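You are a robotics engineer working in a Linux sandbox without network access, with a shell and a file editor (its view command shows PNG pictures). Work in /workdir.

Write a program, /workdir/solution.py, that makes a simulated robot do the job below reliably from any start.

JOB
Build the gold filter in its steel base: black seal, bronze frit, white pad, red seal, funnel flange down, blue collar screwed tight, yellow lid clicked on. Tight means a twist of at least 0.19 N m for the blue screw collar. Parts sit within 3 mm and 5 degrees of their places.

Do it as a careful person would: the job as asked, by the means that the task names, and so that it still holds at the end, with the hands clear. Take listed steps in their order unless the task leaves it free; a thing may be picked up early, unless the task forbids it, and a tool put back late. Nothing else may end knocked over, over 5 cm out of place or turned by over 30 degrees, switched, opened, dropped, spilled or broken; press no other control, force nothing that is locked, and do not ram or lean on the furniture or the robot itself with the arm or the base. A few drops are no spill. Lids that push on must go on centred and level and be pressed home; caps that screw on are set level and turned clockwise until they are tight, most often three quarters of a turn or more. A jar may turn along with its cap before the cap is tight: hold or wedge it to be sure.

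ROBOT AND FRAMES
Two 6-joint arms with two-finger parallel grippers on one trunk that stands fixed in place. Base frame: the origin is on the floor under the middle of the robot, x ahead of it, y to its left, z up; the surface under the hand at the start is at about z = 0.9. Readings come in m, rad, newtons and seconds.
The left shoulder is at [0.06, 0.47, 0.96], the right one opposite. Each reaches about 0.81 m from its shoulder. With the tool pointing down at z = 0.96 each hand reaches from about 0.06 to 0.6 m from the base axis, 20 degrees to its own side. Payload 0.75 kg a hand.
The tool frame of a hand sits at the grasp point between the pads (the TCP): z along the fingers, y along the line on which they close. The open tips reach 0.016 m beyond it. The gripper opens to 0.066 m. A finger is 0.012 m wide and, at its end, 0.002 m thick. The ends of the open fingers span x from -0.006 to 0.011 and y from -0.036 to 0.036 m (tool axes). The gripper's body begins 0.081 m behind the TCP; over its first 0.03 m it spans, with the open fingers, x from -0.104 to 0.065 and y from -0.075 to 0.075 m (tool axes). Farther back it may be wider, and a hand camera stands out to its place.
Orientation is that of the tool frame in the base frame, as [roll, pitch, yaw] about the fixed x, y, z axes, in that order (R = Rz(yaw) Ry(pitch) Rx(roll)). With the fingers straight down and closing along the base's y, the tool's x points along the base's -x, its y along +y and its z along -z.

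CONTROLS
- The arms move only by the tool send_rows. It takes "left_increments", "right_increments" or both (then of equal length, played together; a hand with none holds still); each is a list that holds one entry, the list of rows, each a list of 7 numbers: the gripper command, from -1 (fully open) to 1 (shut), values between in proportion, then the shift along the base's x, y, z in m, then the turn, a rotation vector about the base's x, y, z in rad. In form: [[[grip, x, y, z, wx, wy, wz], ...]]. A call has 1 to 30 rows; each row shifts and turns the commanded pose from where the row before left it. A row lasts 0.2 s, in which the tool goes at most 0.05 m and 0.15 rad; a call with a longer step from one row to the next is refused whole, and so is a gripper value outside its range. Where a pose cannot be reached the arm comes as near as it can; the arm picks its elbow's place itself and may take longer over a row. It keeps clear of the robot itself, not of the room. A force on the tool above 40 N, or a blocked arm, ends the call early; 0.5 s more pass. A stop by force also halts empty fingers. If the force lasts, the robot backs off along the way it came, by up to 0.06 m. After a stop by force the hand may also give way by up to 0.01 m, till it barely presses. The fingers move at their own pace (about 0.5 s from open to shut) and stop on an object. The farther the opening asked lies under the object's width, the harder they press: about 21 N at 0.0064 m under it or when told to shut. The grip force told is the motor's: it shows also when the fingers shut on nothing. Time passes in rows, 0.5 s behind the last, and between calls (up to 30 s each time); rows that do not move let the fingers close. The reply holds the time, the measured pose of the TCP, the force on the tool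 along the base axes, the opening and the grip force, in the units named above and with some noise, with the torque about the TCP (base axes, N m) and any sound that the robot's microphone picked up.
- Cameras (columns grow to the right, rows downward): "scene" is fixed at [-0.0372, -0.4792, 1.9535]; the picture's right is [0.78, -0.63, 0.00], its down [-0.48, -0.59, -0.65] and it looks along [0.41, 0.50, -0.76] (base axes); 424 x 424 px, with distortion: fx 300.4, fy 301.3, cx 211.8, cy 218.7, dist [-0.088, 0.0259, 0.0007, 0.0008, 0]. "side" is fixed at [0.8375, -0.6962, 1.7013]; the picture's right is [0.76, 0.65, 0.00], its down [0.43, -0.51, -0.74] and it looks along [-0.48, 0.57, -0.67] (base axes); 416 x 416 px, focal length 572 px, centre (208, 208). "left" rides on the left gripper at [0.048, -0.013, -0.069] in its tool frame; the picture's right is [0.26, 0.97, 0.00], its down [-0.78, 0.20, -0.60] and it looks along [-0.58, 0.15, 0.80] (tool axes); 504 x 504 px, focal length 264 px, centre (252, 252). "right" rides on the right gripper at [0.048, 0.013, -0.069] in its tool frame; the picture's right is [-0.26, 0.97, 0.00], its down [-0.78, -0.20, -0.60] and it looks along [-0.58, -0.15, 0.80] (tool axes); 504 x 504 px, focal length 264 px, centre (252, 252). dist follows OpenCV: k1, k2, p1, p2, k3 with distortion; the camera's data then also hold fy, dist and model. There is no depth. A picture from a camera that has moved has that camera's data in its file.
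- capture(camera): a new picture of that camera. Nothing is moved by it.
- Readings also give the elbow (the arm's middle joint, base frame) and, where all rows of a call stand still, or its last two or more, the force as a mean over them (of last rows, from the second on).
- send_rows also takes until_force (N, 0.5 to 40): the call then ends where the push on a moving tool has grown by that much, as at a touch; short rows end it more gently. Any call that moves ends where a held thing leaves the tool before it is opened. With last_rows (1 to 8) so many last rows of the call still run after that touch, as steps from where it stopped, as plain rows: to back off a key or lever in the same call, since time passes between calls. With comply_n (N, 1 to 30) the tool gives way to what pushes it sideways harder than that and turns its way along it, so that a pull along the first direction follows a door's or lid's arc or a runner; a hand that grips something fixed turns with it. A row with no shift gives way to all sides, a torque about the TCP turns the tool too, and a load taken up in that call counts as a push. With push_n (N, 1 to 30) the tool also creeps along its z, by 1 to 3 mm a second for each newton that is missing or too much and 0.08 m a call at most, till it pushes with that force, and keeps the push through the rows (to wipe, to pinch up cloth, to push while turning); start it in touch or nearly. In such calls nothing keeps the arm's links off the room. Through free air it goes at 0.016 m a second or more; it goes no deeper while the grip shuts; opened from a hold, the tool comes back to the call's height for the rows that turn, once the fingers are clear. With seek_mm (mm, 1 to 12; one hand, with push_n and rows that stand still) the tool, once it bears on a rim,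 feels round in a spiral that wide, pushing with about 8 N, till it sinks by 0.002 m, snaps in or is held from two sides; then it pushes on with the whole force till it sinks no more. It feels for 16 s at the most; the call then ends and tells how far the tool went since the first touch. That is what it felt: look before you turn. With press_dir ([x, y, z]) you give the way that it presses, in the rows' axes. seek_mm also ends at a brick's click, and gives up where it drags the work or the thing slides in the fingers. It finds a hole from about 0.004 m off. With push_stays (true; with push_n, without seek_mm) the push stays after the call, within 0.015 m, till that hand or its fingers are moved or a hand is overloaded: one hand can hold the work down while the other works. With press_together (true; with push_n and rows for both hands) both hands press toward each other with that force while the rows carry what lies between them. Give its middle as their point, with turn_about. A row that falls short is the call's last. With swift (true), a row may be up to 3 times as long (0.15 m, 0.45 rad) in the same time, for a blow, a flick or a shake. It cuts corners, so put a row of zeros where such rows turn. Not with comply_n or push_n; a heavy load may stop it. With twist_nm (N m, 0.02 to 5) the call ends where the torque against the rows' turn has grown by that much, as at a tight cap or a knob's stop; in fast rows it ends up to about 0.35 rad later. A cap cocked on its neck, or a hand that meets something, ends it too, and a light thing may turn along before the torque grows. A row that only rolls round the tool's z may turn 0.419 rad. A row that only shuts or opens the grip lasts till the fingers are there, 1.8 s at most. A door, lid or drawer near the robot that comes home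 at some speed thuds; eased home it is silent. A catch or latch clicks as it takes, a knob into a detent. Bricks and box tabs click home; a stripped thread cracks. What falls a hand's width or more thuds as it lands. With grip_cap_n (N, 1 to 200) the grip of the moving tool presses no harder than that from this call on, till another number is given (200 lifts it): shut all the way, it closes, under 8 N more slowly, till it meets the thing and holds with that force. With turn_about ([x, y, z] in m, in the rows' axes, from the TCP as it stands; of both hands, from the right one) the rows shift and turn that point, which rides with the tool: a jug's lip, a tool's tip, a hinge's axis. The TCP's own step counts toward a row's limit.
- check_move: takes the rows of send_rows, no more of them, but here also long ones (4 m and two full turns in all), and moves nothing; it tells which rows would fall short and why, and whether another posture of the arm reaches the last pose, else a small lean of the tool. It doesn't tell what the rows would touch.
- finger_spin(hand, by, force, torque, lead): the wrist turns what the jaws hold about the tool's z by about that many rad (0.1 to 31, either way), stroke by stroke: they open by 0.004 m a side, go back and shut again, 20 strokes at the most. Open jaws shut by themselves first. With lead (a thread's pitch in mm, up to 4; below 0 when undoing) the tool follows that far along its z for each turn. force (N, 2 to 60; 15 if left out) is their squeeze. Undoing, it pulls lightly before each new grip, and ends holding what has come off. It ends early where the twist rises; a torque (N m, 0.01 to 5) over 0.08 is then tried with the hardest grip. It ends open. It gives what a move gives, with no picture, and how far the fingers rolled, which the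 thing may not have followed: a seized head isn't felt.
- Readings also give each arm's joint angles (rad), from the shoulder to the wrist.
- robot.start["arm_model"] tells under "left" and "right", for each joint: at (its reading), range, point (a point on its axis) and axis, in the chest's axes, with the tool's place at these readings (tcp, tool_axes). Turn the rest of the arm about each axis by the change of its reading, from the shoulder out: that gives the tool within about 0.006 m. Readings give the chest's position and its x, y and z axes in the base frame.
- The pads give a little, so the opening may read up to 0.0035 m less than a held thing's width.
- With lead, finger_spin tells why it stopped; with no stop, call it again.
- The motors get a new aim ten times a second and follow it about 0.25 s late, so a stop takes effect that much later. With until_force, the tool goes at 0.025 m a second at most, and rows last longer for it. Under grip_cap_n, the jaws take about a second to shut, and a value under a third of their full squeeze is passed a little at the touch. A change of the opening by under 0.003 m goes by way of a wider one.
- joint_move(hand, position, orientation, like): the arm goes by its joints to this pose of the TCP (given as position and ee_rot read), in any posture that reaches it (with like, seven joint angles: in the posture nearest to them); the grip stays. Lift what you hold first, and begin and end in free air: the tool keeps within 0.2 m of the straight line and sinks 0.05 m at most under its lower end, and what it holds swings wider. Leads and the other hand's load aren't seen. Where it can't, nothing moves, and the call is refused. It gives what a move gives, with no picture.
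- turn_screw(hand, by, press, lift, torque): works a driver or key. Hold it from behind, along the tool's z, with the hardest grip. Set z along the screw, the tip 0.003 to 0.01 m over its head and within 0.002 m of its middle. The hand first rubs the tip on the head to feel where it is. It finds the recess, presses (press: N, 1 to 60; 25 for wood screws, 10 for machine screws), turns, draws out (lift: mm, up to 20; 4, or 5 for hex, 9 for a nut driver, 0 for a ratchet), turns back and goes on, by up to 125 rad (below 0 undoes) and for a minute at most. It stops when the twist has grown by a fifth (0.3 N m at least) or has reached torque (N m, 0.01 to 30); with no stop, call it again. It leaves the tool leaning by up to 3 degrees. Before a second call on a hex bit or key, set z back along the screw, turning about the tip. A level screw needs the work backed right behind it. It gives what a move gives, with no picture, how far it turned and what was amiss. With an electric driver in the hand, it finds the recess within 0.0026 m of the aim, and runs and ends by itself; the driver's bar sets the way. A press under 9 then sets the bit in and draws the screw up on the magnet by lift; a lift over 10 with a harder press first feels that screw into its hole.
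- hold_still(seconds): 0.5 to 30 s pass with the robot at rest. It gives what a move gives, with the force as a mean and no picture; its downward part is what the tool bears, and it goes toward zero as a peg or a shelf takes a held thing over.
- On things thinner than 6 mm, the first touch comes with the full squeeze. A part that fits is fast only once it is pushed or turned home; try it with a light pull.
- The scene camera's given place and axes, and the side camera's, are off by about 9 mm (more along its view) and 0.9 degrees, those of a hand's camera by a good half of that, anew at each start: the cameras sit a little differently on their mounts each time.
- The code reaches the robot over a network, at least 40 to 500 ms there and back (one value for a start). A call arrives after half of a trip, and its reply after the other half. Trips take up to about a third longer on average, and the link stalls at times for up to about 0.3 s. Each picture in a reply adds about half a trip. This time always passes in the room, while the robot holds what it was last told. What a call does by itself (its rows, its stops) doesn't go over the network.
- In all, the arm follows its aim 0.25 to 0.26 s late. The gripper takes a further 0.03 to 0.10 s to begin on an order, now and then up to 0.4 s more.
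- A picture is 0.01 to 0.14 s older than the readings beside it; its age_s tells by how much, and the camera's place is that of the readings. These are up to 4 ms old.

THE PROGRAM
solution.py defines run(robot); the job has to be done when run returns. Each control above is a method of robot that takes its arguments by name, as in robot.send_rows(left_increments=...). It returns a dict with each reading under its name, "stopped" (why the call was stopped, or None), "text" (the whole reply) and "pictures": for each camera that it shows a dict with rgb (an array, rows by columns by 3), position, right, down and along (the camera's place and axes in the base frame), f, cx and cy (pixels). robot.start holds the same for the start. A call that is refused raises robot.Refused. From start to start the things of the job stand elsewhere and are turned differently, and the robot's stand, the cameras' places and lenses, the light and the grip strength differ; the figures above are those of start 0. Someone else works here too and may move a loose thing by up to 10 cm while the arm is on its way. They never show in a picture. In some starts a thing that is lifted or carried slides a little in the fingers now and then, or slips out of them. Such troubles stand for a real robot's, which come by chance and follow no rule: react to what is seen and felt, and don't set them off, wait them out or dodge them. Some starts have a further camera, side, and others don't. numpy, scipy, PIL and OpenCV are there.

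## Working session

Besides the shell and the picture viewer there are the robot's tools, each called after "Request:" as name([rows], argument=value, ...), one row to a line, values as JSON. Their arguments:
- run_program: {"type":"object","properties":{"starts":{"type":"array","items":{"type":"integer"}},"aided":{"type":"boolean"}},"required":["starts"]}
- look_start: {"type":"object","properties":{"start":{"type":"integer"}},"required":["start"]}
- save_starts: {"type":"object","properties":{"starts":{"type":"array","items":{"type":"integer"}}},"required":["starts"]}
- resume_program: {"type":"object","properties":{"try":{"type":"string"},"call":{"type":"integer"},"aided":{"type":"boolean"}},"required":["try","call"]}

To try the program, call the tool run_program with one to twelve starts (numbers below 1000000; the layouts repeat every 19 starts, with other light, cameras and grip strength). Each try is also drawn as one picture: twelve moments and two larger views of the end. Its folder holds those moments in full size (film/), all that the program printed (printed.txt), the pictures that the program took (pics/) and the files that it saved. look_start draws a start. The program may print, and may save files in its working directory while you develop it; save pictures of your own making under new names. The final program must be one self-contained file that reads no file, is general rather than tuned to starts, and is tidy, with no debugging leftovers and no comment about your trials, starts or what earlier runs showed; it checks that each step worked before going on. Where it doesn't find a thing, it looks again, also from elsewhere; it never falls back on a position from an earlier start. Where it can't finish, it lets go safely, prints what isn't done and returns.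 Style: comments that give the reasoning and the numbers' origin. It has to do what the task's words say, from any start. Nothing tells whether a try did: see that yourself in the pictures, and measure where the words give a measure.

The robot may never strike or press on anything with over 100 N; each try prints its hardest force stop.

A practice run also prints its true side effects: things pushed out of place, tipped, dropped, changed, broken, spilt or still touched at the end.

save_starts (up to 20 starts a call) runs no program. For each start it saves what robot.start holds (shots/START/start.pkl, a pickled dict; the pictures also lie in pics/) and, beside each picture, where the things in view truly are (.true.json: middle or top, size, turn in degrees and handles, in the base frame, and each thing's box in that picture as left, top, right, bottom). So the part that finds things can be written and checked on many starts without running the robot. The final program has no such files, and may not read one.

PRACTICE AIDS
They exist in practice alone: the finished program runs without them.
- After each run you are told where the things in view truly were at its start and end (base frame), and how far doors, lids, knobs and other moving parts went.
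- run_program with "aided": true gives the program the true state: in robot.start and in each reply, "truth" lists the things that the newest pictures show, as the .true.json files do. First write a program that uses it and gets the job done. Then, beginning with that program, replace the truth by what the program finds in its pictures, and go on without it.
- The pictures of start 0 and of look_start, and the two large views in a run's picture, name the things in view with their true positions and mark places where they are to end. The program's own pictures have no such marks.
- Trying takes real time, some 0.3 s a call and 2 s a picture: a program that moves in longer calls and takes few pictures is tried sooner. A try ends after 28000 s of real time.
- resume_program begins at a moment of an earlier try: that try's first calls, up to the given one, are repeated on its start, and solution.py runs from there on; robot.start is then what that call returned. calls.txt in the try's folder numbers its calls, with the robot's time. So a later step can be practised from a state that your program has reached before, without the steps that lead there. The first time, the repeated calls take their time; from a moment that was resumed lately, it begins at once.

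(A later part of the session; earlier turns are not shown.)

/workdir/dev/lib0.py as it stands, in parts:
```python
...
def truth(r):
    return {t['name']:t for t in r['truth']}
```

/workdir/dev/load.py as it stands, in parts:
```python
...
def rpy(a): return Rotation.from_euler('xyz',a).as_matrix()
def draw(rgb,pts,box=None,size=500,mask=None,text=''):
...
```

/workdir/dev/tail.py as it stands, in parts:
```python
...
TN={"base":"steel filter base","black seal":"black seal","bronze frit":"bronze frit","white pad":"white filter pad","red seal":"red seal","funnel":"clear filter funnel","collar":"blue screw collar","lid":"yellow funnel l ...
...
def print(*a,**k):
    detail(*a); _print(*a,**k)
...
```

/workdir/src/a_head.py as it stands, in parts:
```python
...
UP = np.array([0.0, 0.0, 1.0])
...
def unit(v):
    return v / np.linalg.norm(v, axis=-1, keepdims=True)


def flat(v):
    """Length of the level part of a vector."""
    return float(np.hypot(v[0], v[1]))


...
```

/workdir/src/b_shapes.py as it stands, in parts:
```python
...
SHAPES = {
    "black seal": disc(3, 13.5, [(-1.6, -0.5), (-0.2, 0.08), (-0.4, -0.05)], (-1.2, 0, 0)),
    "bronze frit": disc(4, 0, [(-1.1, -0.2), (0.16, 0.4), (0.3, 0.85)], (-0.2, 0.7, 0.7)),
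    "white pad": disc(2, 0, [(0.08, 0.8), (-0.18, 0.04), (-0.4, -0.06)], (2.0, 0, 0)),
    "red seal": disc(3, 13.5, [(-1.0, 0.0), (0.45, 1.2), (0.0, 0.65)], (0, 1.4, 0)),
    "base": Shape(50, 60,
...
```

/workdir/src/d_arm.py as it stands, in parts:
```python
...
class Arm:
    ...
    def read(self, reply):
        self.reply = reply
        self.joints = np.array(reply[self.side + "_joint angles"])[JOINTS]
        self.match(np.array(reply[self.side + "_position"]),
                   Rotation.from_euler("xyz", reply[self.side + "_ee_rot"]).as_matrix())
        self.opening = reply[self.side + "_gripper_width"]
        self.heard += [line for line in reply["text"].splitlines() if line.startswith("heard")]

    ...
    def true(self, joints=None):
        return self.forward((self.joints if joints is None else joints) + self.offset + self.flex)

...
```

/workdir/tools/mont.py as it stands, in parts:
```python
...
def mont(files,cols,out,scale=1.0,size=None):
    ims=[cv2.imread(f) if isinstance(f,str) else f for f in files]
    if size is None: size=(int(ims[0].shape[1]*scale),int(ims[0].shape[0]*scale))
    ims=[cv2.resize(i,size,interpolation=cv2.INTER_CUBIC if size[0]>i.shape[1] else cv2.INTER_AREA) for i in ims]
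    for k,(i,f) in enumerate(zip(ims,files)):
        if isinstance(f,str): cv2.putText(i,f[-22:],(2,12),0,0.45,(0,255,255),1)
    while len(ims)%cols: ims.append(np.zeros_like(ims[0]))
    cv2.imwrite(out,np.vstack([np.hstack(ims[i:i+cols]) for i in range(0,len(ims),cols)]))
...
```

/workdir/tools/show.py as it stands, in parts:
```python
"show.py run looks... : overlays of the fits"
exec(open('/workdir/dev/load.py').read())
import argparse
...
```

```bash
cd /workdir; python - <<'E'
import cv2,numpy as np
a=cv2.imread('runs/026_start10/film/07_194s.png'); print(a.shape)
cv2.imwrite('view/a.png',cv2.resize(a,None,fx=1.5,fy=1.5,interpolation=cv2.INTER_CUBIC) if a.shape[1]<900 else a)
E
ls shots/10/pics; python - <<'E'
import json,glob
for s in range(19):
    T={}
    for f in glob.glob(f'/workdir/shots/{s}/pics/*.true.json'):
        for t in json.load(open(f))['things']: T[t['name']]=t
    print(s,{k[:12]:[round(x,3) for x in v['centre']] for k,v in T.items() if any(w in k for w in ('switch','hood','red seal','sash'))}, len(T))
print(list(T))
E
```

```text
(400, 640, 3)
000_left.json
000_left.png
000_left.true.json
000_right.json
000_right.png
000_right.true.json
000_scene.json
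000_scene.png
000_scene.true.json
000_side.json
000_side.png
000_side.true.json
0 {'red seal': [0.421, 0.116, 0.916], 'hood light s': [0.459, 0.25, 1.3]} 16
1 {'red seal': [0.378, 0.222, 0.916]} 14
2 {'red seal': [0.414, 0.129, 0.916], 'hood light s': [0.459, 0.25, 1.3]} 16
3 {'red seal': [0.422, 0.164, 0.916], 'hood light s': [0.509, 0.3, 1.3]} 11
4 {'red seal': [0.489, 0.227, 0.916], 'hood light s': [0.559, 0.35, 1.3]} 16
5 {'red seal': [0.438, 0.052, 0.916], 'hood light s': [0.459, 0.2, 1.3]} 15
6 {'red seal': [0.526, 0.238, 0.916]} 9
7 {'red seal': [0.458, 0.201, 0.916], 'hood light s': [0.559, 0.35, 1.3]} 10
8 {'red seal': [0.41, 0.179, 0.916]} 9
9 {'red seal': [0.436, 0.233, 0.916]} 10
10 {'red seal': [0.446, 0.124, 0.916], 'hood light s': [0.459, 0.25, 1.3]} 15
11 {'red seal': [0.488, 0.189, 0.916], 'hood light s': [0.559, 0.3, 1.3]} 10
12 {'red seal': [0.385, 0.138, 0.916]} 12
13 {'red seal': [0.369, 0.122, 0.916]} 12
14 {'red seal': [0.427, 0.103, 0.916], 'hood light s': [0.459, 0.25, 1.3]} 15
15 {'red seal': [0.405, 0.168, 0.916]} 9
16 {'red seal': [0.436, 0.136, 0.916], 'hood light s': [0.509, 0.3, 1.3]} 11
17 {'red seal': [0.486, 0.22, 0.916], 'hood light s': [0.509, 0.35, 1.3]} 10
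18 {'red seal': [0.398, 0.287, 0.916]} 13
['steel filter base', 'black seal', 'bronze frit', 'white filter pad', 'red seal', 'clear filter funnel', 'blue screw collar', 'yellow funnel lid', 'disc rest', 'waste bottle cap', 'waste bottle', 'wash bottle', 'memory module']
```

View /workdir/view/a.png

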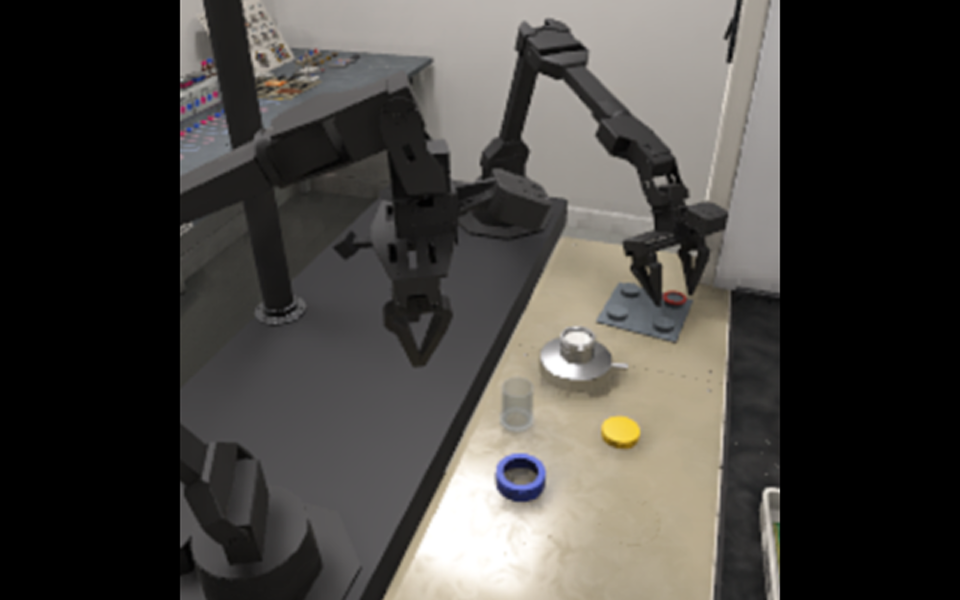

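```bash
cd /workdir; cat tools/mont.py; python - <<'E'
exec(open('dev/load.py').read())
ims=[]
for r in ['026_start10','026_start4','026_start5']:
    L=pickle.load(open(f'runs/{r}/log.pkl','rb'))['looks']
    for k in (2,3):
        im=cv2.imdecode(L[k]['jpg'],1)[:,:,::-1].copy(); cv2.putText(im,f"{r} L{k} {L[k]['side']}",(3,14),0,.5,(0,255,255),1); ims.append(im)
a=np.vstack([np.hstack(ims[0::2]),np.hstack(ims[1::2])]); cv2.imwrite('view/a.png',a)
E
```

```text
import sys,cv2,numpy as np
def mont(files,cols,out,scale=1.0,size=None):
    ims=[cv2.imread(f) if isinstance(f,str) else f for f in files]
    if size is None: size=(int(ims[0].shape[1]*scale),int(ims[0].shape[0]*scale))
    ims=[cv2.resize(i,size,interpolation=cv2.INTER_CUBIC if size[0]>i.shape[1] else cv2.INTER_AREA) for i in ims]
    for k,(i,f) in enumerate(zip(ims,files)):
        if isinstance(f,str): cv2.putText(i,f[-22:],(2,12),0,0.45,(0,255,255),1)
    while len(ims)%cols: ims.append(np.zeros_like(ims[0]))
    cv2.imwrite(out,np.vstack([np.hstack(ims[i:i+cols]) for i in range(0,len(ims),cols)]))
if __name__=='__main__':
    mont(sys.argv[4:],int(sys.argv[2]),sys.argv[1],float(sys.argv[3]))
```

View /workdir/view/a.png

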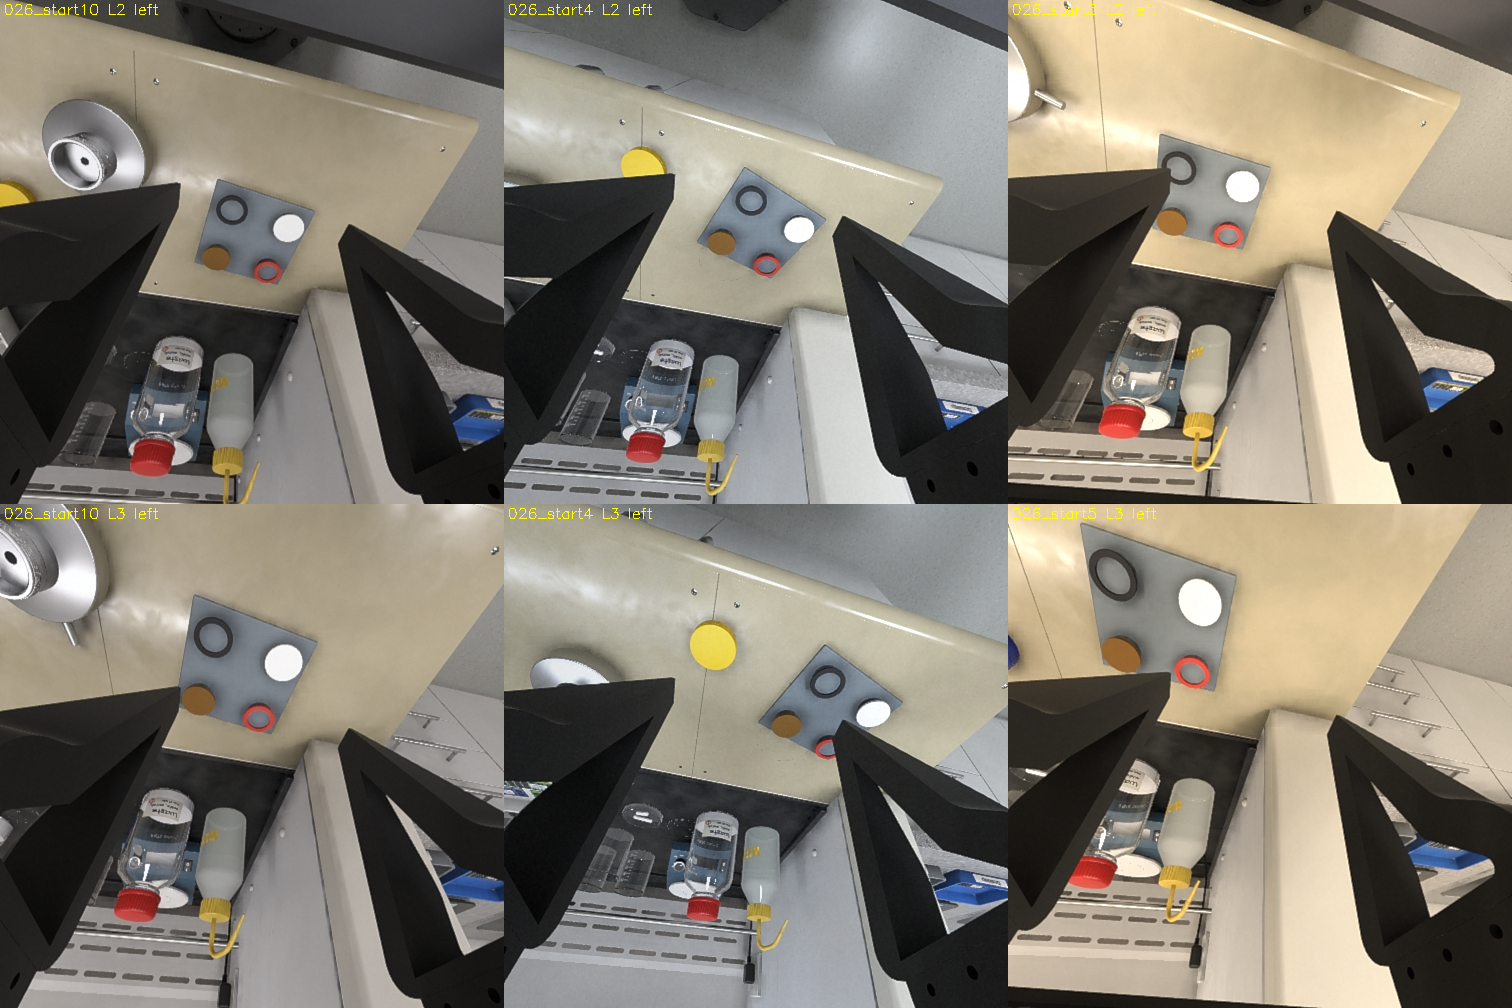

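```bash
cd /workdir; cat > dev/hs.py <<'E'
exec(open('dev/load.py').read())
ims=[]
for s in [0,2,10,14]:
    st=pickle.load(open(f'shots/{s}/start.pkl','rb'))
    for cam in ('side',):
        if cam not in st['pictures']: continue
        d=st['pictures'][cam]; A=np.column_stack([d['right'],d['down'],d['along']])
        for side in ('right','left'):
            p=np.array(st[side+'_position']); R=rpy(st[side+'_ee_rot'])
            def pr(P):
                l=(p+np.array(P)@R.T-d['position'])@A; return l[:,:2]/l[:,2:]*d['f']+(d['cx'],d['cy'])
            box=np.vstack([np.linspace(a,b,12) for z in (-.081,-.111) for a,b in [((-.104,-.075,z),(-.104,.075,z)),((.065,-.075,z),(.065,.075,z)),((-.104,-.075,z),(.065,-.075,z)),((-.104,.075,z),(.065,.075,z))]])
            c=pr([(0,0,-.09)])[0]
            ims.append(draw(d['rgb'],[pr(box),pr(np.linspace((0,0,0),(0,0,-.2),21))],box=(c[0],c[1],200),size=500,text=f'{s} {cam} {side}'))
mont(ims[:6],3,'view/a.png')
E
python dev/hs.py
```

```text
(no output)
```

View /workdir/view/a.png

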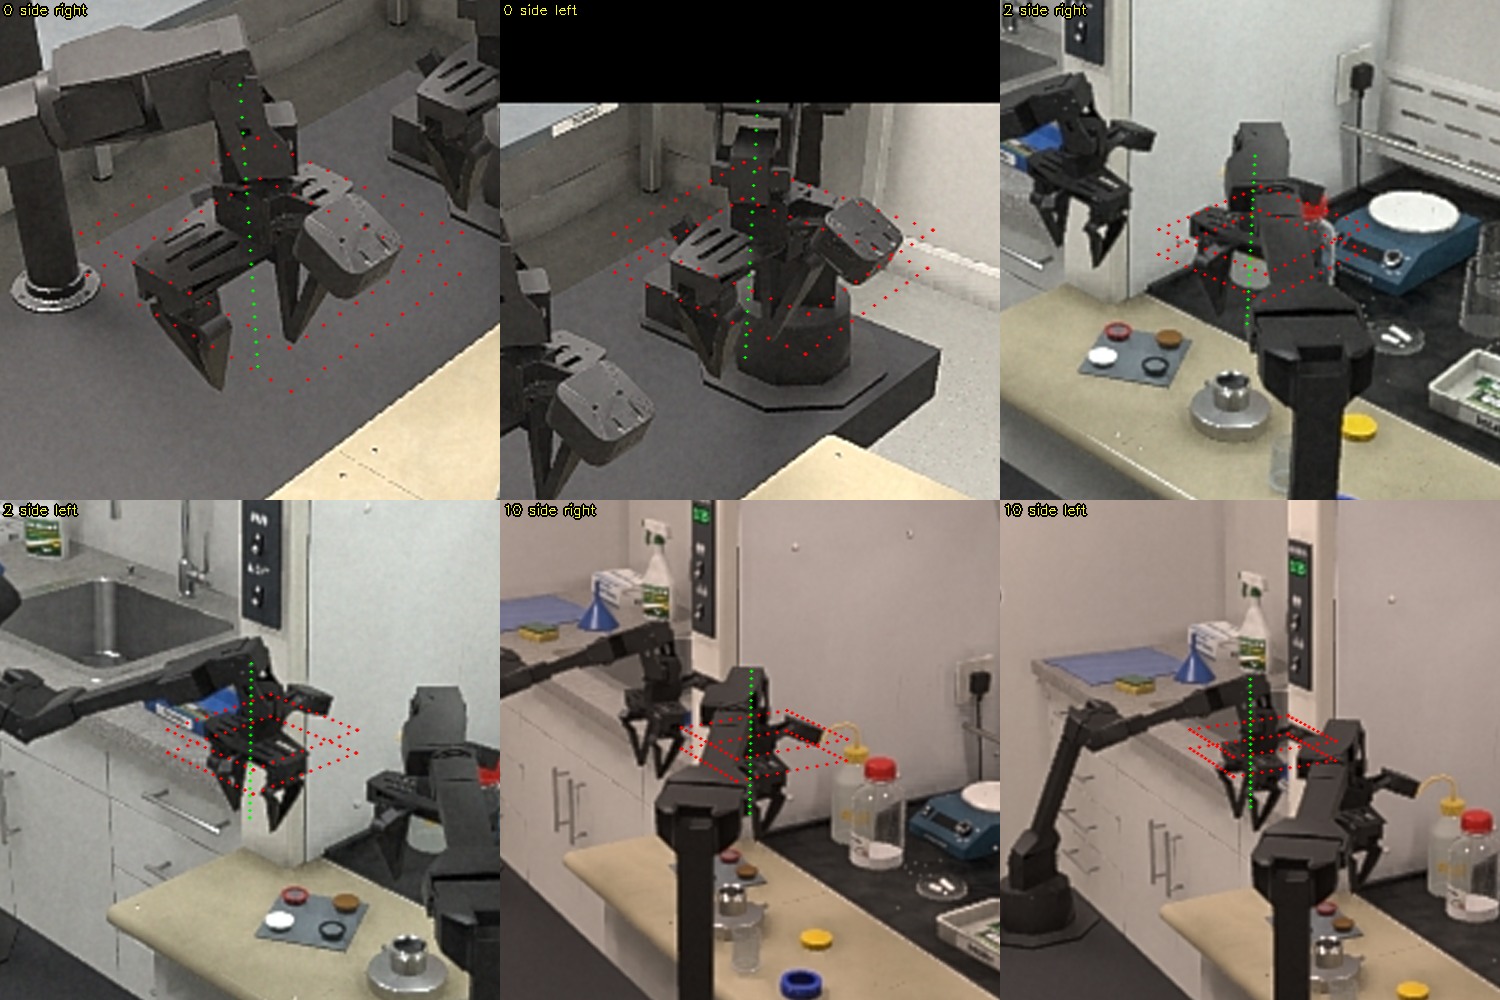

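```bash
cd /workdir; cat dev/rep.py | head -60; ls runs | tr '\n' ' '; cat > dev/mz.py <<'E'
exec(open('dev/load.py').read())
for r in sorted(glob.glob('runs/02[2-6]_start*')):
    try: L=pickle.load(open(r+'/log.pkl','rb'))['calls']
    except Exception as e: continue
    out=[]
    for n,name,k,rep in L:
        if name!='send_rows' or 'push_n' in k: continue
        side='left' if 'left_increments' in k else 'right'
        rows=np.array(k[side+'_increments'][0])
        if rep[side+'_gripper_width']>0.064 and abs(rows[:,1:]).max()>0:
            out.append((n,*rep[side+'_wrist_force'],*rep[side+'_moment']))
    o=np.array(out)
    if len(o): print(r,len(o),'|F|xy',np.percentile(np.hypot(o[:,1],o[:,2]),[50,95,100]).round(1),'Fz',np.percentile(o[:,3],[0,50,95,100]).round(1),'Mz',np.percentile(abs(o[:,6]),[50,95,100]).round(2),'Mxy',np.percentile(np.hypot(o[:,4],o[:,5]),[50,95,100]).round(2), o[abs(o[:,6])>0.2,0].astype(int)[:8])
E
python dev/mz.py
```

```text
exec(open('/workdir/dev/load.py').read())
exec(open('/workdir/dev/tail.py').read())
def replay(run,i):
    D=pickle.load(open(glob.glob(f'/workdir/runs/{run}*')[0]+'/log.pkl','rb'))
    class R: pass
    r=R(); r.start=D['start']; job=Handler(r); l=D['looks'][i]; restore(job,l['state'])
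    arm=getattr(job,l['side']); p=Picture(dict(rgb=cv2.imdecode(l['jpg'],1),**l['cam']),l['joints'],l['opening']); job.world.prepare(arm,p)
    return job,arm,p,l
def showfit(job,p,l,th,f,size=600,box=None):
    L=Outline(p,th.shape,f.place,f.axes,job.world.others(th))
    off,found=p.nearest_edges(L.pixels,L.normals,1.5,L.signs,th.shape.tint)
    ok=found&(abs(off)<0.9)
    return draw(cv2.imdecode(l['jpg'],1),[L.pixels[~ok],L.pixels[ok]],size=size,box=box,text=f'{th.name} {f.support:.2f} {f.in_view:.2f}')
002_start0 003_start0 004_start3 004_start8 005_start3 006_start8 007_start6 008_start19 008_start20 008_start21 008_start22 008_start23 008_start24 008_start25 008_start26 008_start27 008_start28 009_start1 010_start1 011_start1 012_start1 013_start1 014_start1 015_start1 016_start1 017_start1 018_start1 019_start1 020_start0 020_start4 020_start7 020_start9 021_start0 022_start0 023_start0 024_start9 025_start0 026_start0 026_start10 026_start2 026_start4 026_start5 026_start7 runs/026_start0 113 |F|xy [ 3.1  9.7 12.1] Fz [-4.3  0.4  2.2  2.6] Mz [0.01 0.05 0.08] Mxy [0.11 0.15 0.17] []
runs/026_start10 182 |F|xy [ 8.5 18.1 20.3] Fz [-8.9  0.4  7.3  9.7] Mz [0.2  0.62 0.88] Mxy [0.58 1.54 1.74] [109 110 111 112 113 114 116 117]
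runs/026_start2 121 |F|xy [ 2.9  8.2 11.4] Fz [-4.2 -0.2  2.4 11.9] Mz [0.01 0.05 0.11] Mxy [0.11 0.15 0.43] []
runs/026_start4 127 |F|xy [ 3.3 12.1 13. ] Fz [-3.9  0.6  2.6  6.1] Mz [0.02 0.09 0.11] Mxy [0.11 0.17 0.21] []
runs/026_start5 115 |F|xy [ 1.9  8.9 10.3] Fz [-3.   0.2  2.5  2.8] Mz [0.02 0.04 0.05] Mxy [0.09 0.13 0.15] []
runs/026_start7 123 |F|xy [ 3.3 11.  12. ] Fz [-3.6  0.   2.6  9.2] Mz [0.02 0.05 0.2 ] Mxy [0.1  0.14 0.37] []
```

```bash
cd /workdir; for s in 0 2 4 5 7; do echo "== $s"; f=runs/026_start$s/detail.txt; n=$(grep -n "MARK 'secure collar'" $f | cut -d: -f1); sed -n "$n,+7p" $f | grep ' L[0-9]' | cut -c1-170; echo ..; n=$(grep -n "^collar: turned" $f | cut -d: -f1); sed -n "$((n-4)),${n}p" $f | grep -v send_rows| cut -c1-170; echo ..;  n=$(grep -n "MARK 'secure lid'" $f | tail -1| cut -d: -f1); sed -n "$n,\$p" $f | grep ' L[0-9]' | tail -4| cut -c1-170; done
```

```text
== 0
  [190] L65 r base        view 1.00 sup 0.91 surp 0.6 [-0.4 -0.5  0.9] [0. 0.]  TRUE [0.48, -0.163, 0.93] yaw -7.0 tilt 0
  [190] L65 r funnel      view 0.84 sup 0.88 surp 2.9 [ 0.2  0.7 -1.1] [ 0.  -0.1] over [-0.3  0.1 57.4] 0.7 TRUE [ 0. -0. 56.] tilt 0
  [190] L65 r collar      view 0.42 sup 0.95 surp 1.0 [0.1 0.1 1.5] [0.2 0.3] over [ 0. -0. 54.] 0.0 TRUE [ 0. -0. 54.] tilt 0
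  [192] L66 r base        view 1.00 sup 0.95 surp 0.6 [ 0.1  0.1 -0.5] [-0.2 -0.1]  TRUE [0.48, -0.163, 0.93] yaw -7.0 tilt 0
  [192] L66 r funnel      view 0.85 sup 0.93 surp 1.1 [ 0.1 -0.2  0.1] [ 0.2 -0.1] over [-0.2  0.1 57.4] 0.7 TRUE [ 0. -0. 56.] tilt 0
..
  [285] L75 r base        view 1.00 sup 0.87 surp 0.6 [-0.4  0.1  0. ] [0.1 0.1]  TRUE [0.48, -0.163, 0.93] yaw -8.0 tilt 0
  [285] L75 r funnel      view 0.76 sup 0.94 surp 1.5 [0.1 0.4 0.1] [-0.1 -0.1] over [-0.1  0.4 57.4] 0.6 TRUE [ 1. -0. 56.] tilt 0
  [285] L75 r collar      view 0.45 sup 1.00 surp 1.0 [0.2 0.1 1.4] [0.1 0.3] over [ 0.  0. 50.] 0.0 TRUE [ 1. -0. 50.] tilt 0
collar: turned by 731 degrees, twist 0.52 N m
..
  [317] L86 r base        view 1.00 sup 0.87 surp 0.6 [-0.2 -0.6 -0.3] [-0.1  0. ]  TRUE [0.48, -0.163, 0.93] yaw -8.0 tilt 0
  [317] L86 r funnel      view 0.00 sup 0.00 surp 0.0 [ 1.7 -0.6  0.6] [0.2 0.1] over [-0.1  0.3 57.4] 0.6 TRUE [ 1. -0. 56.] tilt 0
  [317] L86 r collar      view 0.41 sup 0.98 surp 0.7 [-0.1 -0.1  0.1] [ 0. -0.] over [-0.1 -0.1 52. ] 0.3 TRUE [ 1. -0. 50.] tilt 0
  [317] L86 r lid         view 1.00 sup 0.95 surp 1.4 [0.5 0.2 1.5] [0.5 0.8] over [  0.   0. 108.] 0.0 TRUE [  1.  -0. 108.] tilt 0
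== 2
  [206] L67 r base        view 1.00 sup 0.91 surp 0.3 [-0.1 -0.2 -0.3] [-0.1 -0. ]  TRUE [0.381, -0.097, 0.93] yaw -24.0 tilt 0
  [206] L67 r funnel      view 0.79 sup 0.91 surp 1.4 [0.3 0.  0.4] [ 0.1 -0. ] over [ 0.  -0.3 57.7] 0.2 TRUE [ 0.  0. 56.] tilt 0
  [206] L67 r collar      view 0.44 sup 0.97 surp 1.4 [-0.4 -0.3  1.8] [-0.  -0.4] over [ 0. -0. 54.] 0.0 TRUE [-1.  0. 54.] tilt 0
  [208] L68 r base        view 1.00 sup 0.89 surp 0.7 [ 1.7 -0.9  0.9] [-0.1 -0.3]  TRUE [0.381, -0.097, 0.93] yaw -24.0 tilt 0
  [208] L68 r funnel      view 0.86 sup 0.91 surp 1.3 [ 0.1 -0.  -0.8] [0.1 0. ] over [ 0.1 -0.2 57.7] 0.2 TRUE [ 0.  0. 56.] tilt 0
..
  [331] L77 r base        view 1.00 sup 0.94 surp 0.5 [ 0.5  0.2 -0.7] [-0.1 -0. ]  TRUE [0.384, -0.096, 0.93] yaw -26.0 tilt 0
  [331] L77 r funnel      view 0.75 sup 0.94 surp 0.7 [-0.1 -0.   0.4] [-0.  -0.1] over [ 0.3 -0.1 57.8] 0.1 TRUE [ 1. -0. 56.] tilt 0
  [331] L77 r collar      view 0.45 sup 0.99 surp 1.2 [-0.1 -0.2  1.8] [0.2 0. ] over [-0. -0. 50.] 0.0 TRUE [-0. -0. 50.] tilt 0
collar: turned by 713 degrees, twist 0.40 N m
..
  [387] L90 r base        view 1.00 sup 0.86 surp 0.9 [-0.5 -0.1 -1.1] [-0.1  0.1]  TRUE [0.384, -0.096, 0.93] yaw -26.0 tilt 0
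  [387] L90 r funnel      view 0.00 sup 0.00 surp 0.0 [0. 0. 0.] [0. 0.] over [ 0.3 -0.2 57.8] 0.1 TRUE [ 1. -0. 56.] tilt 0
  [387] L90 r collar      view 0.39 sup 0.98 surp 0.4 [ 0.  -0.1  0.2] [ 0. -0.] over [-0.2 -0.3 52.5] 0.4 TRUE [-0. -0. 50.] tilt 0
  [387] L90 r lid         view 1.00 sup 0.90 surp 1.5 [ 0.1 -0.7  2. ] [ 0.3 -0.1] over [ -0.  -0. 108.] 0.0 TRUE [  1.  -0. 108.] tilt 0
== 4
  [216] L65 r base        view 0.70 sup 0.78 surp 0.3 [-0.2  0.1 -0.5] [-0.  0.]  TRUE [0.501, -0.079, 0.93] yaw -48.0 tilt 0
  [216] L65 r funnel      view 0.87 sup 0.87 surp 2.2 [-0.  -0.5  0.3] [0.1 0.2] over [ 0.5  0.4 56.6] 0.2 TRUE [ 1.  0. 56.] tilt 0
  [216] L65 r collar      view 0.52 sup 0.97 surp 0.5 [-0.3  0.   0.4] [-0.3  0.1] over [ 0. -0. 54.] 0.0 TRUE [ 0.  0. 54.] tilt 0
  [218] L66 r base        view 1.00 sup 0.90 surp 1.3 [2.1 1.1 0.8] [-0.2 -0.5]  TRUE [0.501, -0.079, 0.93] yaw -48.0 tilt 0
  [218] L66 r funnel      view 0.80 sup 0.84 surp 2.1 [ 0.1 -0.5  0.3] [0.4 0.4] over [ 0.5  0.4 56.6] 0.2 TRUE [ 1.  0. 56.] tilt 0
..
  [337] L75 r base        view 0.96 sup 0.80 surp 0.7 [-0.8 -1.4  0.6] [0.  0.3]  TRUE [0.501, -0.081, 0.93] yaw -54.0 tilt 0
  [337] L75 r funnel      view 0.77 sup 0.95 surp 1.9 [-0.2 -0.3 -0. ] [-0.1 -0.3] over [ 0.4  0.2 56.5] 0.2 TRUE [-0. -1. 56.] tilt 0
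  [337] L75 r collar      view 0.50 sup 0.96 surp 0.4 [-0.3 -0.   0.3] [-0.  -0.2] over [ 0. -0. 50.] 0.0 TRUE [-0. -1. 50.] tilt 0
collar: turned by 758 degrees, twist 0.54 N m
..
  [367] L85 r base        view 0.77 sup 0.86 surp 0.7 [-0.3 -0.  -0.2] [-0.1  0.1]  TRUE [0.501, -0.081, 0.93] yaw -54.0 tilt 0
  [367] L85 r funnel      view 0.25 sup 0.86 surp 0.2 [-0.  0.  0.] [-0.  0.] over [ 0.4  0.1 56.5] 0.2 TRUE [-0. -1. 56.] tilt 0
  [367] L85 r collar      view 0.52 sup 0.99 surp 0.7 [ 0.  -0.1 -0. ] [0. 0.] over [-0.4 -0.1 50.6] 0.1 TRUE [-0. -1. 50.] tilt 0
  [367] L85 r lid         view 1.00 sup 0.96 surp 0.6 [0.2 0.  0.8] [ 0.1 -0.2] over [ -0.   0. 108.] 0.0 TRUE [ -0.  -1. 108.] tilt 0
== 5
  [203] L68 r base        view 1.00 sup 0.89 surp 0.8 [-0.4  0.5 -0.8] [-0.1  0.1]  TRUE [0.315, -0.187, 0.93] yaw -15.0 tilt 0
  [203] L68 r funnel      view 0.83 sup 0.88 surp 1.5 [-0.3 -0.   0.4] [ 0.1 -0.1] over [ 0.2 -0.1 57.5] 0.3 TRUE [-0.  1. 56.] tilt 0
  [203] L68 r collar      view 0.44 sup 0.94 surp 1.3 [-0.2 -0.1  1.9] [ 0.2 -0.5] over [ 0.  0. 54.] 0.0 TRUE [-0.  1. 54.] tilt 0
  [205] L69 r base        view 1.00 sup 0.91 surp 0.3 [0.6 0.2 1.1] [ 0.1 -0.2]  TRUE [0.315, -0.187, 0.93] yaw -15.0 tilt 0
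  [205] L69 r funnel      view 0.87 sup 0.90 surp 2.8 [-0.4 -0.4 -1. ] [0.2 0.1] over [ 0.2 -0.1 57.5] 0.3 TRUE [-0.  1. 56.] tilt 0
..
  [307] L78 r base        view 1.00 sup 0.89 surp 0.6 [-0.5  0.4  0.7] [ 0.1 -0. ]  TRUE [0.314, -0.184, 0.93] yaw -23.0 tilt 0
  [307] L78 r funnel      view 0.76 sup 0.91 surp 1.5 [ 0.1 -0.  -0.8] [-0.1  0.1] over [ 0.2 -0.1 57.4] 0.2 TRUE [ 1.  0. 56.] tilt 0
  [307] L78 r collar      view 0.43 sup 0.95 surp 1.2 [-0.2 -0.5  1.3] [-0.1 -0.1] over [ 0.  0. 50.] 0.0 TRUE [ 0.  0. 50.] tilt 0
collar: turned by 723 degrees, twist 0.59 N m
..
  [338] L89 r base        view 1.00 sup 0.98 surp 0.6 [-0.4 -0.1 -0.7] [-0.1  0.1]  TRUE [0.314, -0.184, 0.93] yaw -23.0 tilt 0
  [338] L89 r funnel      view 0.00 sup 0.00 surp 0.0 [ 0.2 -0.6 -0.1] [0.5 0.2] over [ 0.2 -0.1 57.4] 0.2 TRUE [ 1.  0. 56.] tilt 0
  [338] L89 r collar      view 0.34 sup 0.90 surp 0.5 [-0.  -0.1  0.4] [ 0. -0.] over [-0.  -0.4 52.3] 0.3 TRUE [ 0.  0. 50.] tilt 0
  [338] L89 r lid         view 1.00 sup 0.89 surp 1.3 [ 0.3 -0.1  1.8] [ 0.  -0.6] over [  0.  -0. 108.] 0.0 TRUE [  1.   0. 108.] tilt 0
== 7
  [210] L69 r base        view 0.55 sup 0.76 surp 0.7 [-0.5 -0.6 -0.5] [-0.1  0. ]  TRUE [0.435, -0.067, 0.93] yaw 113.0 tilt 0
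  [210] L69 r funnel      view 0.86 sup 0.92 surp 1.7 [ 0.  -0.   0.8] [0.1 0.1] over [-0.5 -0.1 57. ] 0.0 TRUE [-1.  1. 56.] tilt 0
  [210] L69 r collar      view 0.51 sup 0.99 surp 1.0 [-0.5 -0.3  1. ] [-0.3  0.2] over [ 0. -0. 54.] 0.0 TRUE [-0.  1. 54.] tilt 0
  [212] L70 r base        view 1.00 sup 0.86 surp 0.9 [-0.8 -1.  -2. ] [-0.5  0.2]  TRUE [0.435, -0.067, 0.93] yaw 113.0 tilt 0
  [212] L70 r funnel      view 0.84 sup 0.94 surp 2.6 [ 0.  -0.3  1. ] [ 0.5 -0.2] over [-0.5 -0.1 57. ] 0.0 TRUE [-1.  1. 56.] tilt 0
..
  [390] L79 r base        view 1.00 sup 0.92 surp 0.7 [ 0.3  1.4 -1.4] [-0.1 -0. ]  TRUE [0.432, -0.071, 0.93] yaw 106.0 tilt 0
  [390] L79 r funnel      view 0.76 sup 0.94 surp 2.4 [ 0.  -0.6  1. ] [ 0.2 -0. ] over [-0.4 -0.  57.1] 0.1 TRUE [ 0. -1. 56.] tilt 0
  [390] L79 r collar      view 0.43 sup 1.00 surp 1.1 [-0.3 -0.   1.5] [ 0.1 -0.4] over [-0.  0. 50.] 0.0 TRUE [ 0. -0. 50.] tilt 0
collar: turned by 737 degrees, twist 0.61 N m
..
  [443] L93 l base        view 0.19 sup 0.95 surp 0.5 [-0.6  0.1  0.1] [-0.   0.1]  TRUE [0.432, -0.071, 0.93] yaw 106.0 tilt 0
  [443] L93 l funnel      view 0.34 sup 0.90 surp 1.3 [ 0.4  0.1 -0.2] [-0.1  0.1] over [-0.3 -0.  57. ] 0.1 TRUE [ 0. -1. 56.] tilt 0
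  [443] L93 l collar      view 0.45 sup 0.99 surp 1.0 [-0.2  0.  -0.1] [ 0.1 -0. ] over [-0.5  0.6 51.2] 0.3 TRUE [ 0. -0. 50.] tilt 0
  [443] L93 l lid         view 1.00 sup 1.00 surp 0.8 [-0.2 -0.1  1.1] [0.1 0.1] over [ -0.  -0. 108.] 0.0 TRUE [  0.  -1. 108.] tilt 0
```

```bash
cd /workdir; for s in 2 0; do f=runs/026_start$s/detail.txt; n=$(grep -n "MARK 'above lid'" $f | head -1| cut -d: -f1); sed -n "$n,\$p" $f | grep -v 'L[0-9]* . \(base\|collar\|funnel\)' | cut -c1-200 | head -48; echo; done
```

```text
MARK 'above lid' call 352 t 592.2 {'heading': np.float64(0.8562453290338637)}
   [353] send_rows r 3  p [0.3809, -0.1013, 1.0374] F [6.7, 6.9, 2.1] Mz 0.0 w 0.0462
   [354] send_rows r 5  p [0.3816, -0.1023, 1.0394] F [0.5, 0.6, -0.4] Mz 0.02 w 0.0462
   [355] send_rows r 5  p [0.3825, -0.1013, 1.0405] F [-4.2, -5.9, -2.3] Mz 0.03 w 0.0462
   [356] send_rows r 5  p [0.3817, -0.1026, 1.0365] F [1.7, 2.4, 2.1] Mz 0.02 w 0.0462
   [357] send_rows r 5  p [0.3814, -0.1024, 1.036] F [-0.9, -1.7, -1.1] Mz -0.01 w 0.0462
   [358] send_rows r 5  p [0.3827, -0.1018, 1.0343] F [-0.5, 0.0, 0.9] Mz 0.02 w 0.0462
  [359] L85 r lid         view 0.79 sup 0.96 surp 0.3 [-0.  0. -0.] [0.1 0.1] over [  0.8  -0.5 117.5] 0.1 TRUE [  1.  -0. 116.] tilt 0
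   [360] send_rows r 5  p [0.3828, -0.1021, 1.0385] F [1.4, 1.9, 0.8] Mz 0.01 w 0.0462
   [361] send_rows r 5  p [0.3817, -0.1015, 1.0377] F [-1.4, -1.6, -1.8] Mz -0.03 w 0.0462
   [362] send_rows r 5  p [0.3817, -0.1029, 1.0379] F [-1.9, -2.7, -0.6] Mz 0.02 w 0.0462
   [363] send_rows r 5  p [0.3822, -0.1017, 1.038] F [1.1, 2.7, 2.4] Mz -0.02 w 0.0462
  [364] L86 r lid         view 0.79 sup 0.97 surp 0.1 [-0.  0.  0.] [0. 0.] over [  0.3  -0.5 121. ] 0.2 TRUE [  1.  -0. 120.] tilt 1
   [365] send_rows r 5  p [0.3809, -0.1031, 1.0281] F [5.7, 7.1, 1.6] Mz 0.04 w 0.0462
  [366] L87 r lid         view 0.78 sup 0.97 surp 0.1 [-0.  0. -0.] [ 0.1 -0. ] over [ -0.8  -1.9 111.4] 0.4 TRUE [ -0.  -2. 110.] tilt 1
   [367] send_rows r 8 {'push_n': 12} p [0.381, -0.1031, 1.0265] F [3.3, 5.2, 11.9] Mz -0.04 w 0.0462
   [368] send_rows r 8 {'push_n': 15} p [0.3804, -0.104, 1.0114] F [2.7, 2.0, 8.7] Mz 0.0 w 0.0428
   [369] send_rows r 8 {'push_n': 18} p [0.3806, -0.1036, 0.9867] F [2.5, 1.9, 14.6] Mz -0.03 w 0.0389
lid: it slipped out of the fingers; trying again
MARK 'recover lid' call 369 t 622.2 {}
LET GO lid [-0.6 -1.3 69.4] 2.2
   [370] send_rows r 1  p [0.3869, -0.1093, 0.9869] F [1.4, -1.4, 10.4] Mz 0.03 w 0.0655
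MARK 'secure lid' call 370 t 623.4 {}
   [371] send_rows r 6  p [0.3802, -0.1057, 1.0293] F [-3.4, -4.7, -2.4] Mz -0.01 w 0.0658
  [372] L88 r lid         view 1.00 sup 0.95 surp 1.8 [ 0.1 -0.7  2.5] [0.4 0. ] over [ -0.  -0. 108.] 0.0 TRUE [ -0.  -1. 109.] tilt 0
   [373] send_rows r 2  p [0.3817, -0.0973, 1.0542] F [-4.3, -5.2, -3.2] Mz 0.03 w 0.0658
  [374] L89 r lid         view 1.00 sup 0.92 surp 0.8 [-0.1 -0.2  0.6] [ 0.1 -0. ] over [  0.1  -0.6 110.2] 0.3 TRUE [ -0.  -1. 109.] tilt 0
   [375] send_rows r 1  p [0.3825, -0.0969, 1.0554] F [-4.1, -4.7, -3.1] Mz 0.02 w 0.0
   [376] send_rows r 3  p [0.3811, -0.0993, 1.0379] F [5.1, 7.5, 5.6] Mz -0.04 w 0.0
   [377] send_rows r 5  p [0.3814, -0.1029, 1.0379] F [5.0, 4.7, 0.9] Mz -0.03 w 0.0
   [378] send_rows r 5  p [0.3816, -0.1037, 1.0393] F [-0.8, -1.1, -2.8] Mz 0.01 w 0.0
   [379] send_rows r 5  p [0.3824, -0.1027, 1.0425] F [0.9, 0.5, -1.2] Mz -0.01 w 0.0
   [380] send_rows r 5  p [0.3828, -0.1013, 1.0436] F [3.9, 3.4, 1.8] Mz -0.03 w 0.0
   [381] send_rows r 5  p [0.3822, -0.1012, 1.0439] F [2.8, 3.4, 0.6] Mz -0.01 w 0.0
   [382] send_rows r 4  p [0.3809, -0.1019, 1.0377] F [5.0, 6.6, 4.8] Mz -0.01 w 0.0
   [383] send_rows r 10 {'push_n': 20} p [0.3805, -0.1023, 1.0364] F [1.4, 1.3, 22.9] Mz 0.02 w 0.0 heard: snap
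   [384] send_rows r 5  p [0.3804, -0.1024, 1.0475] F [-4.2, -5.2, -2.9] Mz 0.01 w 0.0
   [385] send_rows r 1  p [0.3802, -0.1019, 1.0478] F [-2.5, -3.0, -1.6] Mz -0.04 w 0.066
   [386] send_rows r 6  p [0.381, -0.101, 1.0858] F [-5.2, -6.4, -4.2] Mz 0.0 w 0.066
  [387] L90 r lid         view 1.00 sup 0.90 surp 1.5 [ 0.1 -0.7  2. ] [ 0.3 -0.1] over [ -0.  -0. 108.] 0.0 TRUE [  1.  -0. 108.] tilt 0
   [388] send_rows r 1  p [0.381, -0.1008, 1.0861] F [-4.5, -6.0, -2.7] Mz 0.05 w 0.066
   [389] send_rows r 12  p [0.2466, -0.3802, 1.147] F [1.4, 1.4, 2.4] Mz -0.05 w 0.066
cpu 14

MARK 'above lid' call 302 t 489.3 {'heading': np.float64(0.6074356690463804)}
   [303] send_rows r 3  p [0.4801, -0.1785, 1.0413] F [7.1, 5.3, 3.2] Mz -0.01 w 0.0462
   [304] send_rows r 5  p [0.4795, -0.1767, 1.0414] F [2.8, 1.0, 0.2] Mz 0.04 w 0.0459
   [305] send_rows r 5  p [0.4803, -0.1775, 1.0417] F [2.1, 1.9, 0.1] Mz 0.0 w 0.0459
  [306] L83 r lid         view 0.80 sup 0.35 surp 5.8 [-1.1 -0.3 -0.7] [ 0.6 -0.9] over [  0.6  -0.1 122.8] 0.7 TRUE [ -0.  -0. 117.] tilt 3
  [306] L83 r lid         view 0.83 sup 0.93 surp 1.5 [-0.  -0.1 -4.6] [ 1.  -0.9] over [  0.6  -0.1 122.8] 0.7 TRUE [ -0.  -0. 117.] tilt 3
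   [307] send_rows r 2  p [0.4791, -0.178, 1.0468] F [-5.1, -4.0, -3.3] Mz -0.01 w 0.0459
   [308] send_rows r 5  p [0.4816, -0.1755, 1.0458] F [-6.8, -4.1, -3.7] Mz 0.01 w 0.0459
   [309] send_rows r 5  p [0.4808, -0.1775, 1.0458] F [-4.4, -3.1, -2.5] Mz 0.01 w 0.0459
   [310] send_rows r 5  p [0.4805, -0.1765, 1.0457] F [-6.8, -4.4, -3.5] Mz -0.03 w 0.0459
  [311] L84 r lid         view 0.83 sup 0.93 surp 0.4 [ 0.  0. -0.] [ 0.1 -0.2] over [  0.1   0.1 121.8] 0.9 TRUE [ -0.  -0. 120.] tilt 1
   [312] send_rows r 5  p [0.4817, -0.1757, 1.0378] F [4.1, 3.3, 2.2] Mz -0.04 w 0.0459
  [313] L85 r lid         view 0.83 sup 0.96 surp 0.2 [ 0.   0.  -0.1] [-0.  -0.1] over [  1.2   0.9 113.8] 0.6 TRUE [  1.   1. 113.] tilt 1
   [314] send_rows r 8 {'push_n': 12} p [0.4811, -0.1752, 1.033] F [2.2, 1.4, 14.2] Mz 0.05 w 0.0459 heard: snap
LET GO lid [  1.1   2.  108.7] 1.1
   [315] send_rows r 1  p [0.4818, -0.175, 1.032] F [1.6, -0.2, -0.3] Mz 0.0 w 0.0659
MARK 'secure lid' call 315 t 508.4 {}
   [316] send_rows r 6  p [0.4778, -0.1781, 1.0743] F [-7.0, -4.3, -3.3] Mz -0.07 w 0.0659
  [317] L86 r lid         view 1.00 sup 0.95 surp 1.4 [0.5 0.2 1.5] [0.5 0.8] over [  0.   0. 108.] 0.0 TRUE [  1.  -0. 108.] tilt 0
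   [318] send_rows r 1  p [0.4779, -0.1781, 1.0746] F [-5.8, -4.1, -3.8] Mz -0.01 w 0.0659
   [319] send_rows r 12  p [0.2353, -0.3812, 1.1517] F [2.5, 1.0, 1.3] Mz -0.02 w 0.0659
cpu 12
```

```bash
cd /workdir; cat > dev/bias.py <<'E'
exec(open('dev/load.py').read())
exec(open('dev/tail.py').read().split('class Proxy')[0].split('_DETAIL')[0])
def tp(truth,name):
    t=truth.get(TN[name])
    if not t: return None
    c=np.array(t['centre'],float)
    if name=='base': y=np.radians(t['yaw']); c[:2]-=0.011*np.array([-np.sin(y),np.cos(y)])
    c[2]-=SHAPES[name].height/2
    return c
import collections
S=collections.defaultdict(list)
for r in sorted(glob.glob('runs/'+(sys.argv[1] if len(sys.argv)>1 else '026')+'_start*')):
    for l in pickle.load(open(r+'/log.pkl','rb'))['looks']:
        F={f['name']:f for f in l['fits'] if f['support']>0.75}
        if 'base' not in F or tp(l['truth'],'base') is None: continue
        b=F['base']; Rb=b['axes']
        if np.linalg.norm(b['eye']-b['place'])>0.26: continue
        for n,f in F.items():
            if n=='base' or tp(l['truth'],n) is None: continue
            true=tp(l['truth'],n)-tp(l['truth'],'base')
            if flat(true)>0.01: continue
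            e=(f['place']-b['place'])@Rb-true
            h=unit((b['place']-b['eye'])*(1,1,0)); s=unit(b['place']+UP*.06-b['eye'])
            held=l['state']['things'][n]['holder']!='base'
            S[n,held,'steep' if s[2]<-0.8 else 'flat'].append([e@h*1e3,e@np.cross(UP,h)*1e3,e[2]*1e3,np.degrees(np.arccos(-s[2]))])
for k in sorted(S): a=np.array(S[k]); print(k,len(a),a.mean(0).round(2),a.std(0).round(2))
E
python dev/bias.py
```

```text
('black seal', True, 'flat') 16 [ 1.21 -0.11 -0.6  52.42] [ 1.15  0.8   0.62 10.87]
('black seal', True, 'steep') 8 [ 0.15 -0.04  0.66 28.94] [0.78 0.22 0.79 3.38]
('bronze frit', True, 'flat') 17 [-0.04 -0.15  0.36 51.02] [0.64 0.42 0.74 7.05]
('bronze frit', True, 'steep') 4 [-1.09 -0.07  1.81 33.51] [0.87 0.31 0.99 3.82]
('collar', False, 'flat') 10 [-0.99 -0.08  0.85 42.07] [0.46 0.17 0.32 2.29]
('collar', False, 'steep') 53 [-0.45  0.09  1.86 22.44] [0.57 0.49 1.01 5.76]
('collar', True, 'flat') 8 [-0.16 -0.4   0.84 43.02] [0.22 0.55 0.43 3.24]
('collar', True, 'steep') 25 [-0.56  0.02  1.85 23.99] [0.75 0.6  1.45 6.1 ]
('funnel', False, 'flat') 12 [-0.27 -0.14  0.94 41.9 ] [0.56 0.54 0.42 1.97]
('funnel', False, 'steep') 67 [-0.42  0.15  1.57 22.89] [0.66 0.76 1.07 5.66]
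('funnel', True, 'flat') 5 [-0.1  -0.11  0.87 43.89] [0.37 0.28 0.19 4.12]
('funnel', True, 'steep') 16 [-0.58  0.29  1.87 23.32] [0.44 0.89 1.15 6.08]
('lid', False, 'flat') 2 [ 0.02  0.24  0.99 42.51] [0.73 0.2  0.04 4.31]
('lid', False, 'steep') 4 [ 0.01  0.29  2.06 17.46] [0.45 0.23 0.46 3.01]
('lid', True, 'flat') 7 [-1.06  0.07  0.9  41.89] [0.27 0.25 0.42 1.43]
('lid', True, 'steep') 18 [-0.42  0.05  1.68 20.56] [0.61 0.54 0.99 6.49]
('red seal', True, 'flat') 15 [ 1.05 -0.06 -0.3  52.5 ] [0.68 0.44 0.81 6.88]
('red seal', True, 'steep') 1 [ 0.82 -0.05  0.46 33.7 ] [0. 0. 0. 0.]
('white pad', True, 'flat') 18 [ 0.83  0.05  0.66 51.57] [2.08 0.3  0.74 7.76]
('white pad', True, 'steep') 4 [-0.43 -0.17  3.13 33.36] [0.27 0.69 0.55 2.72]
```

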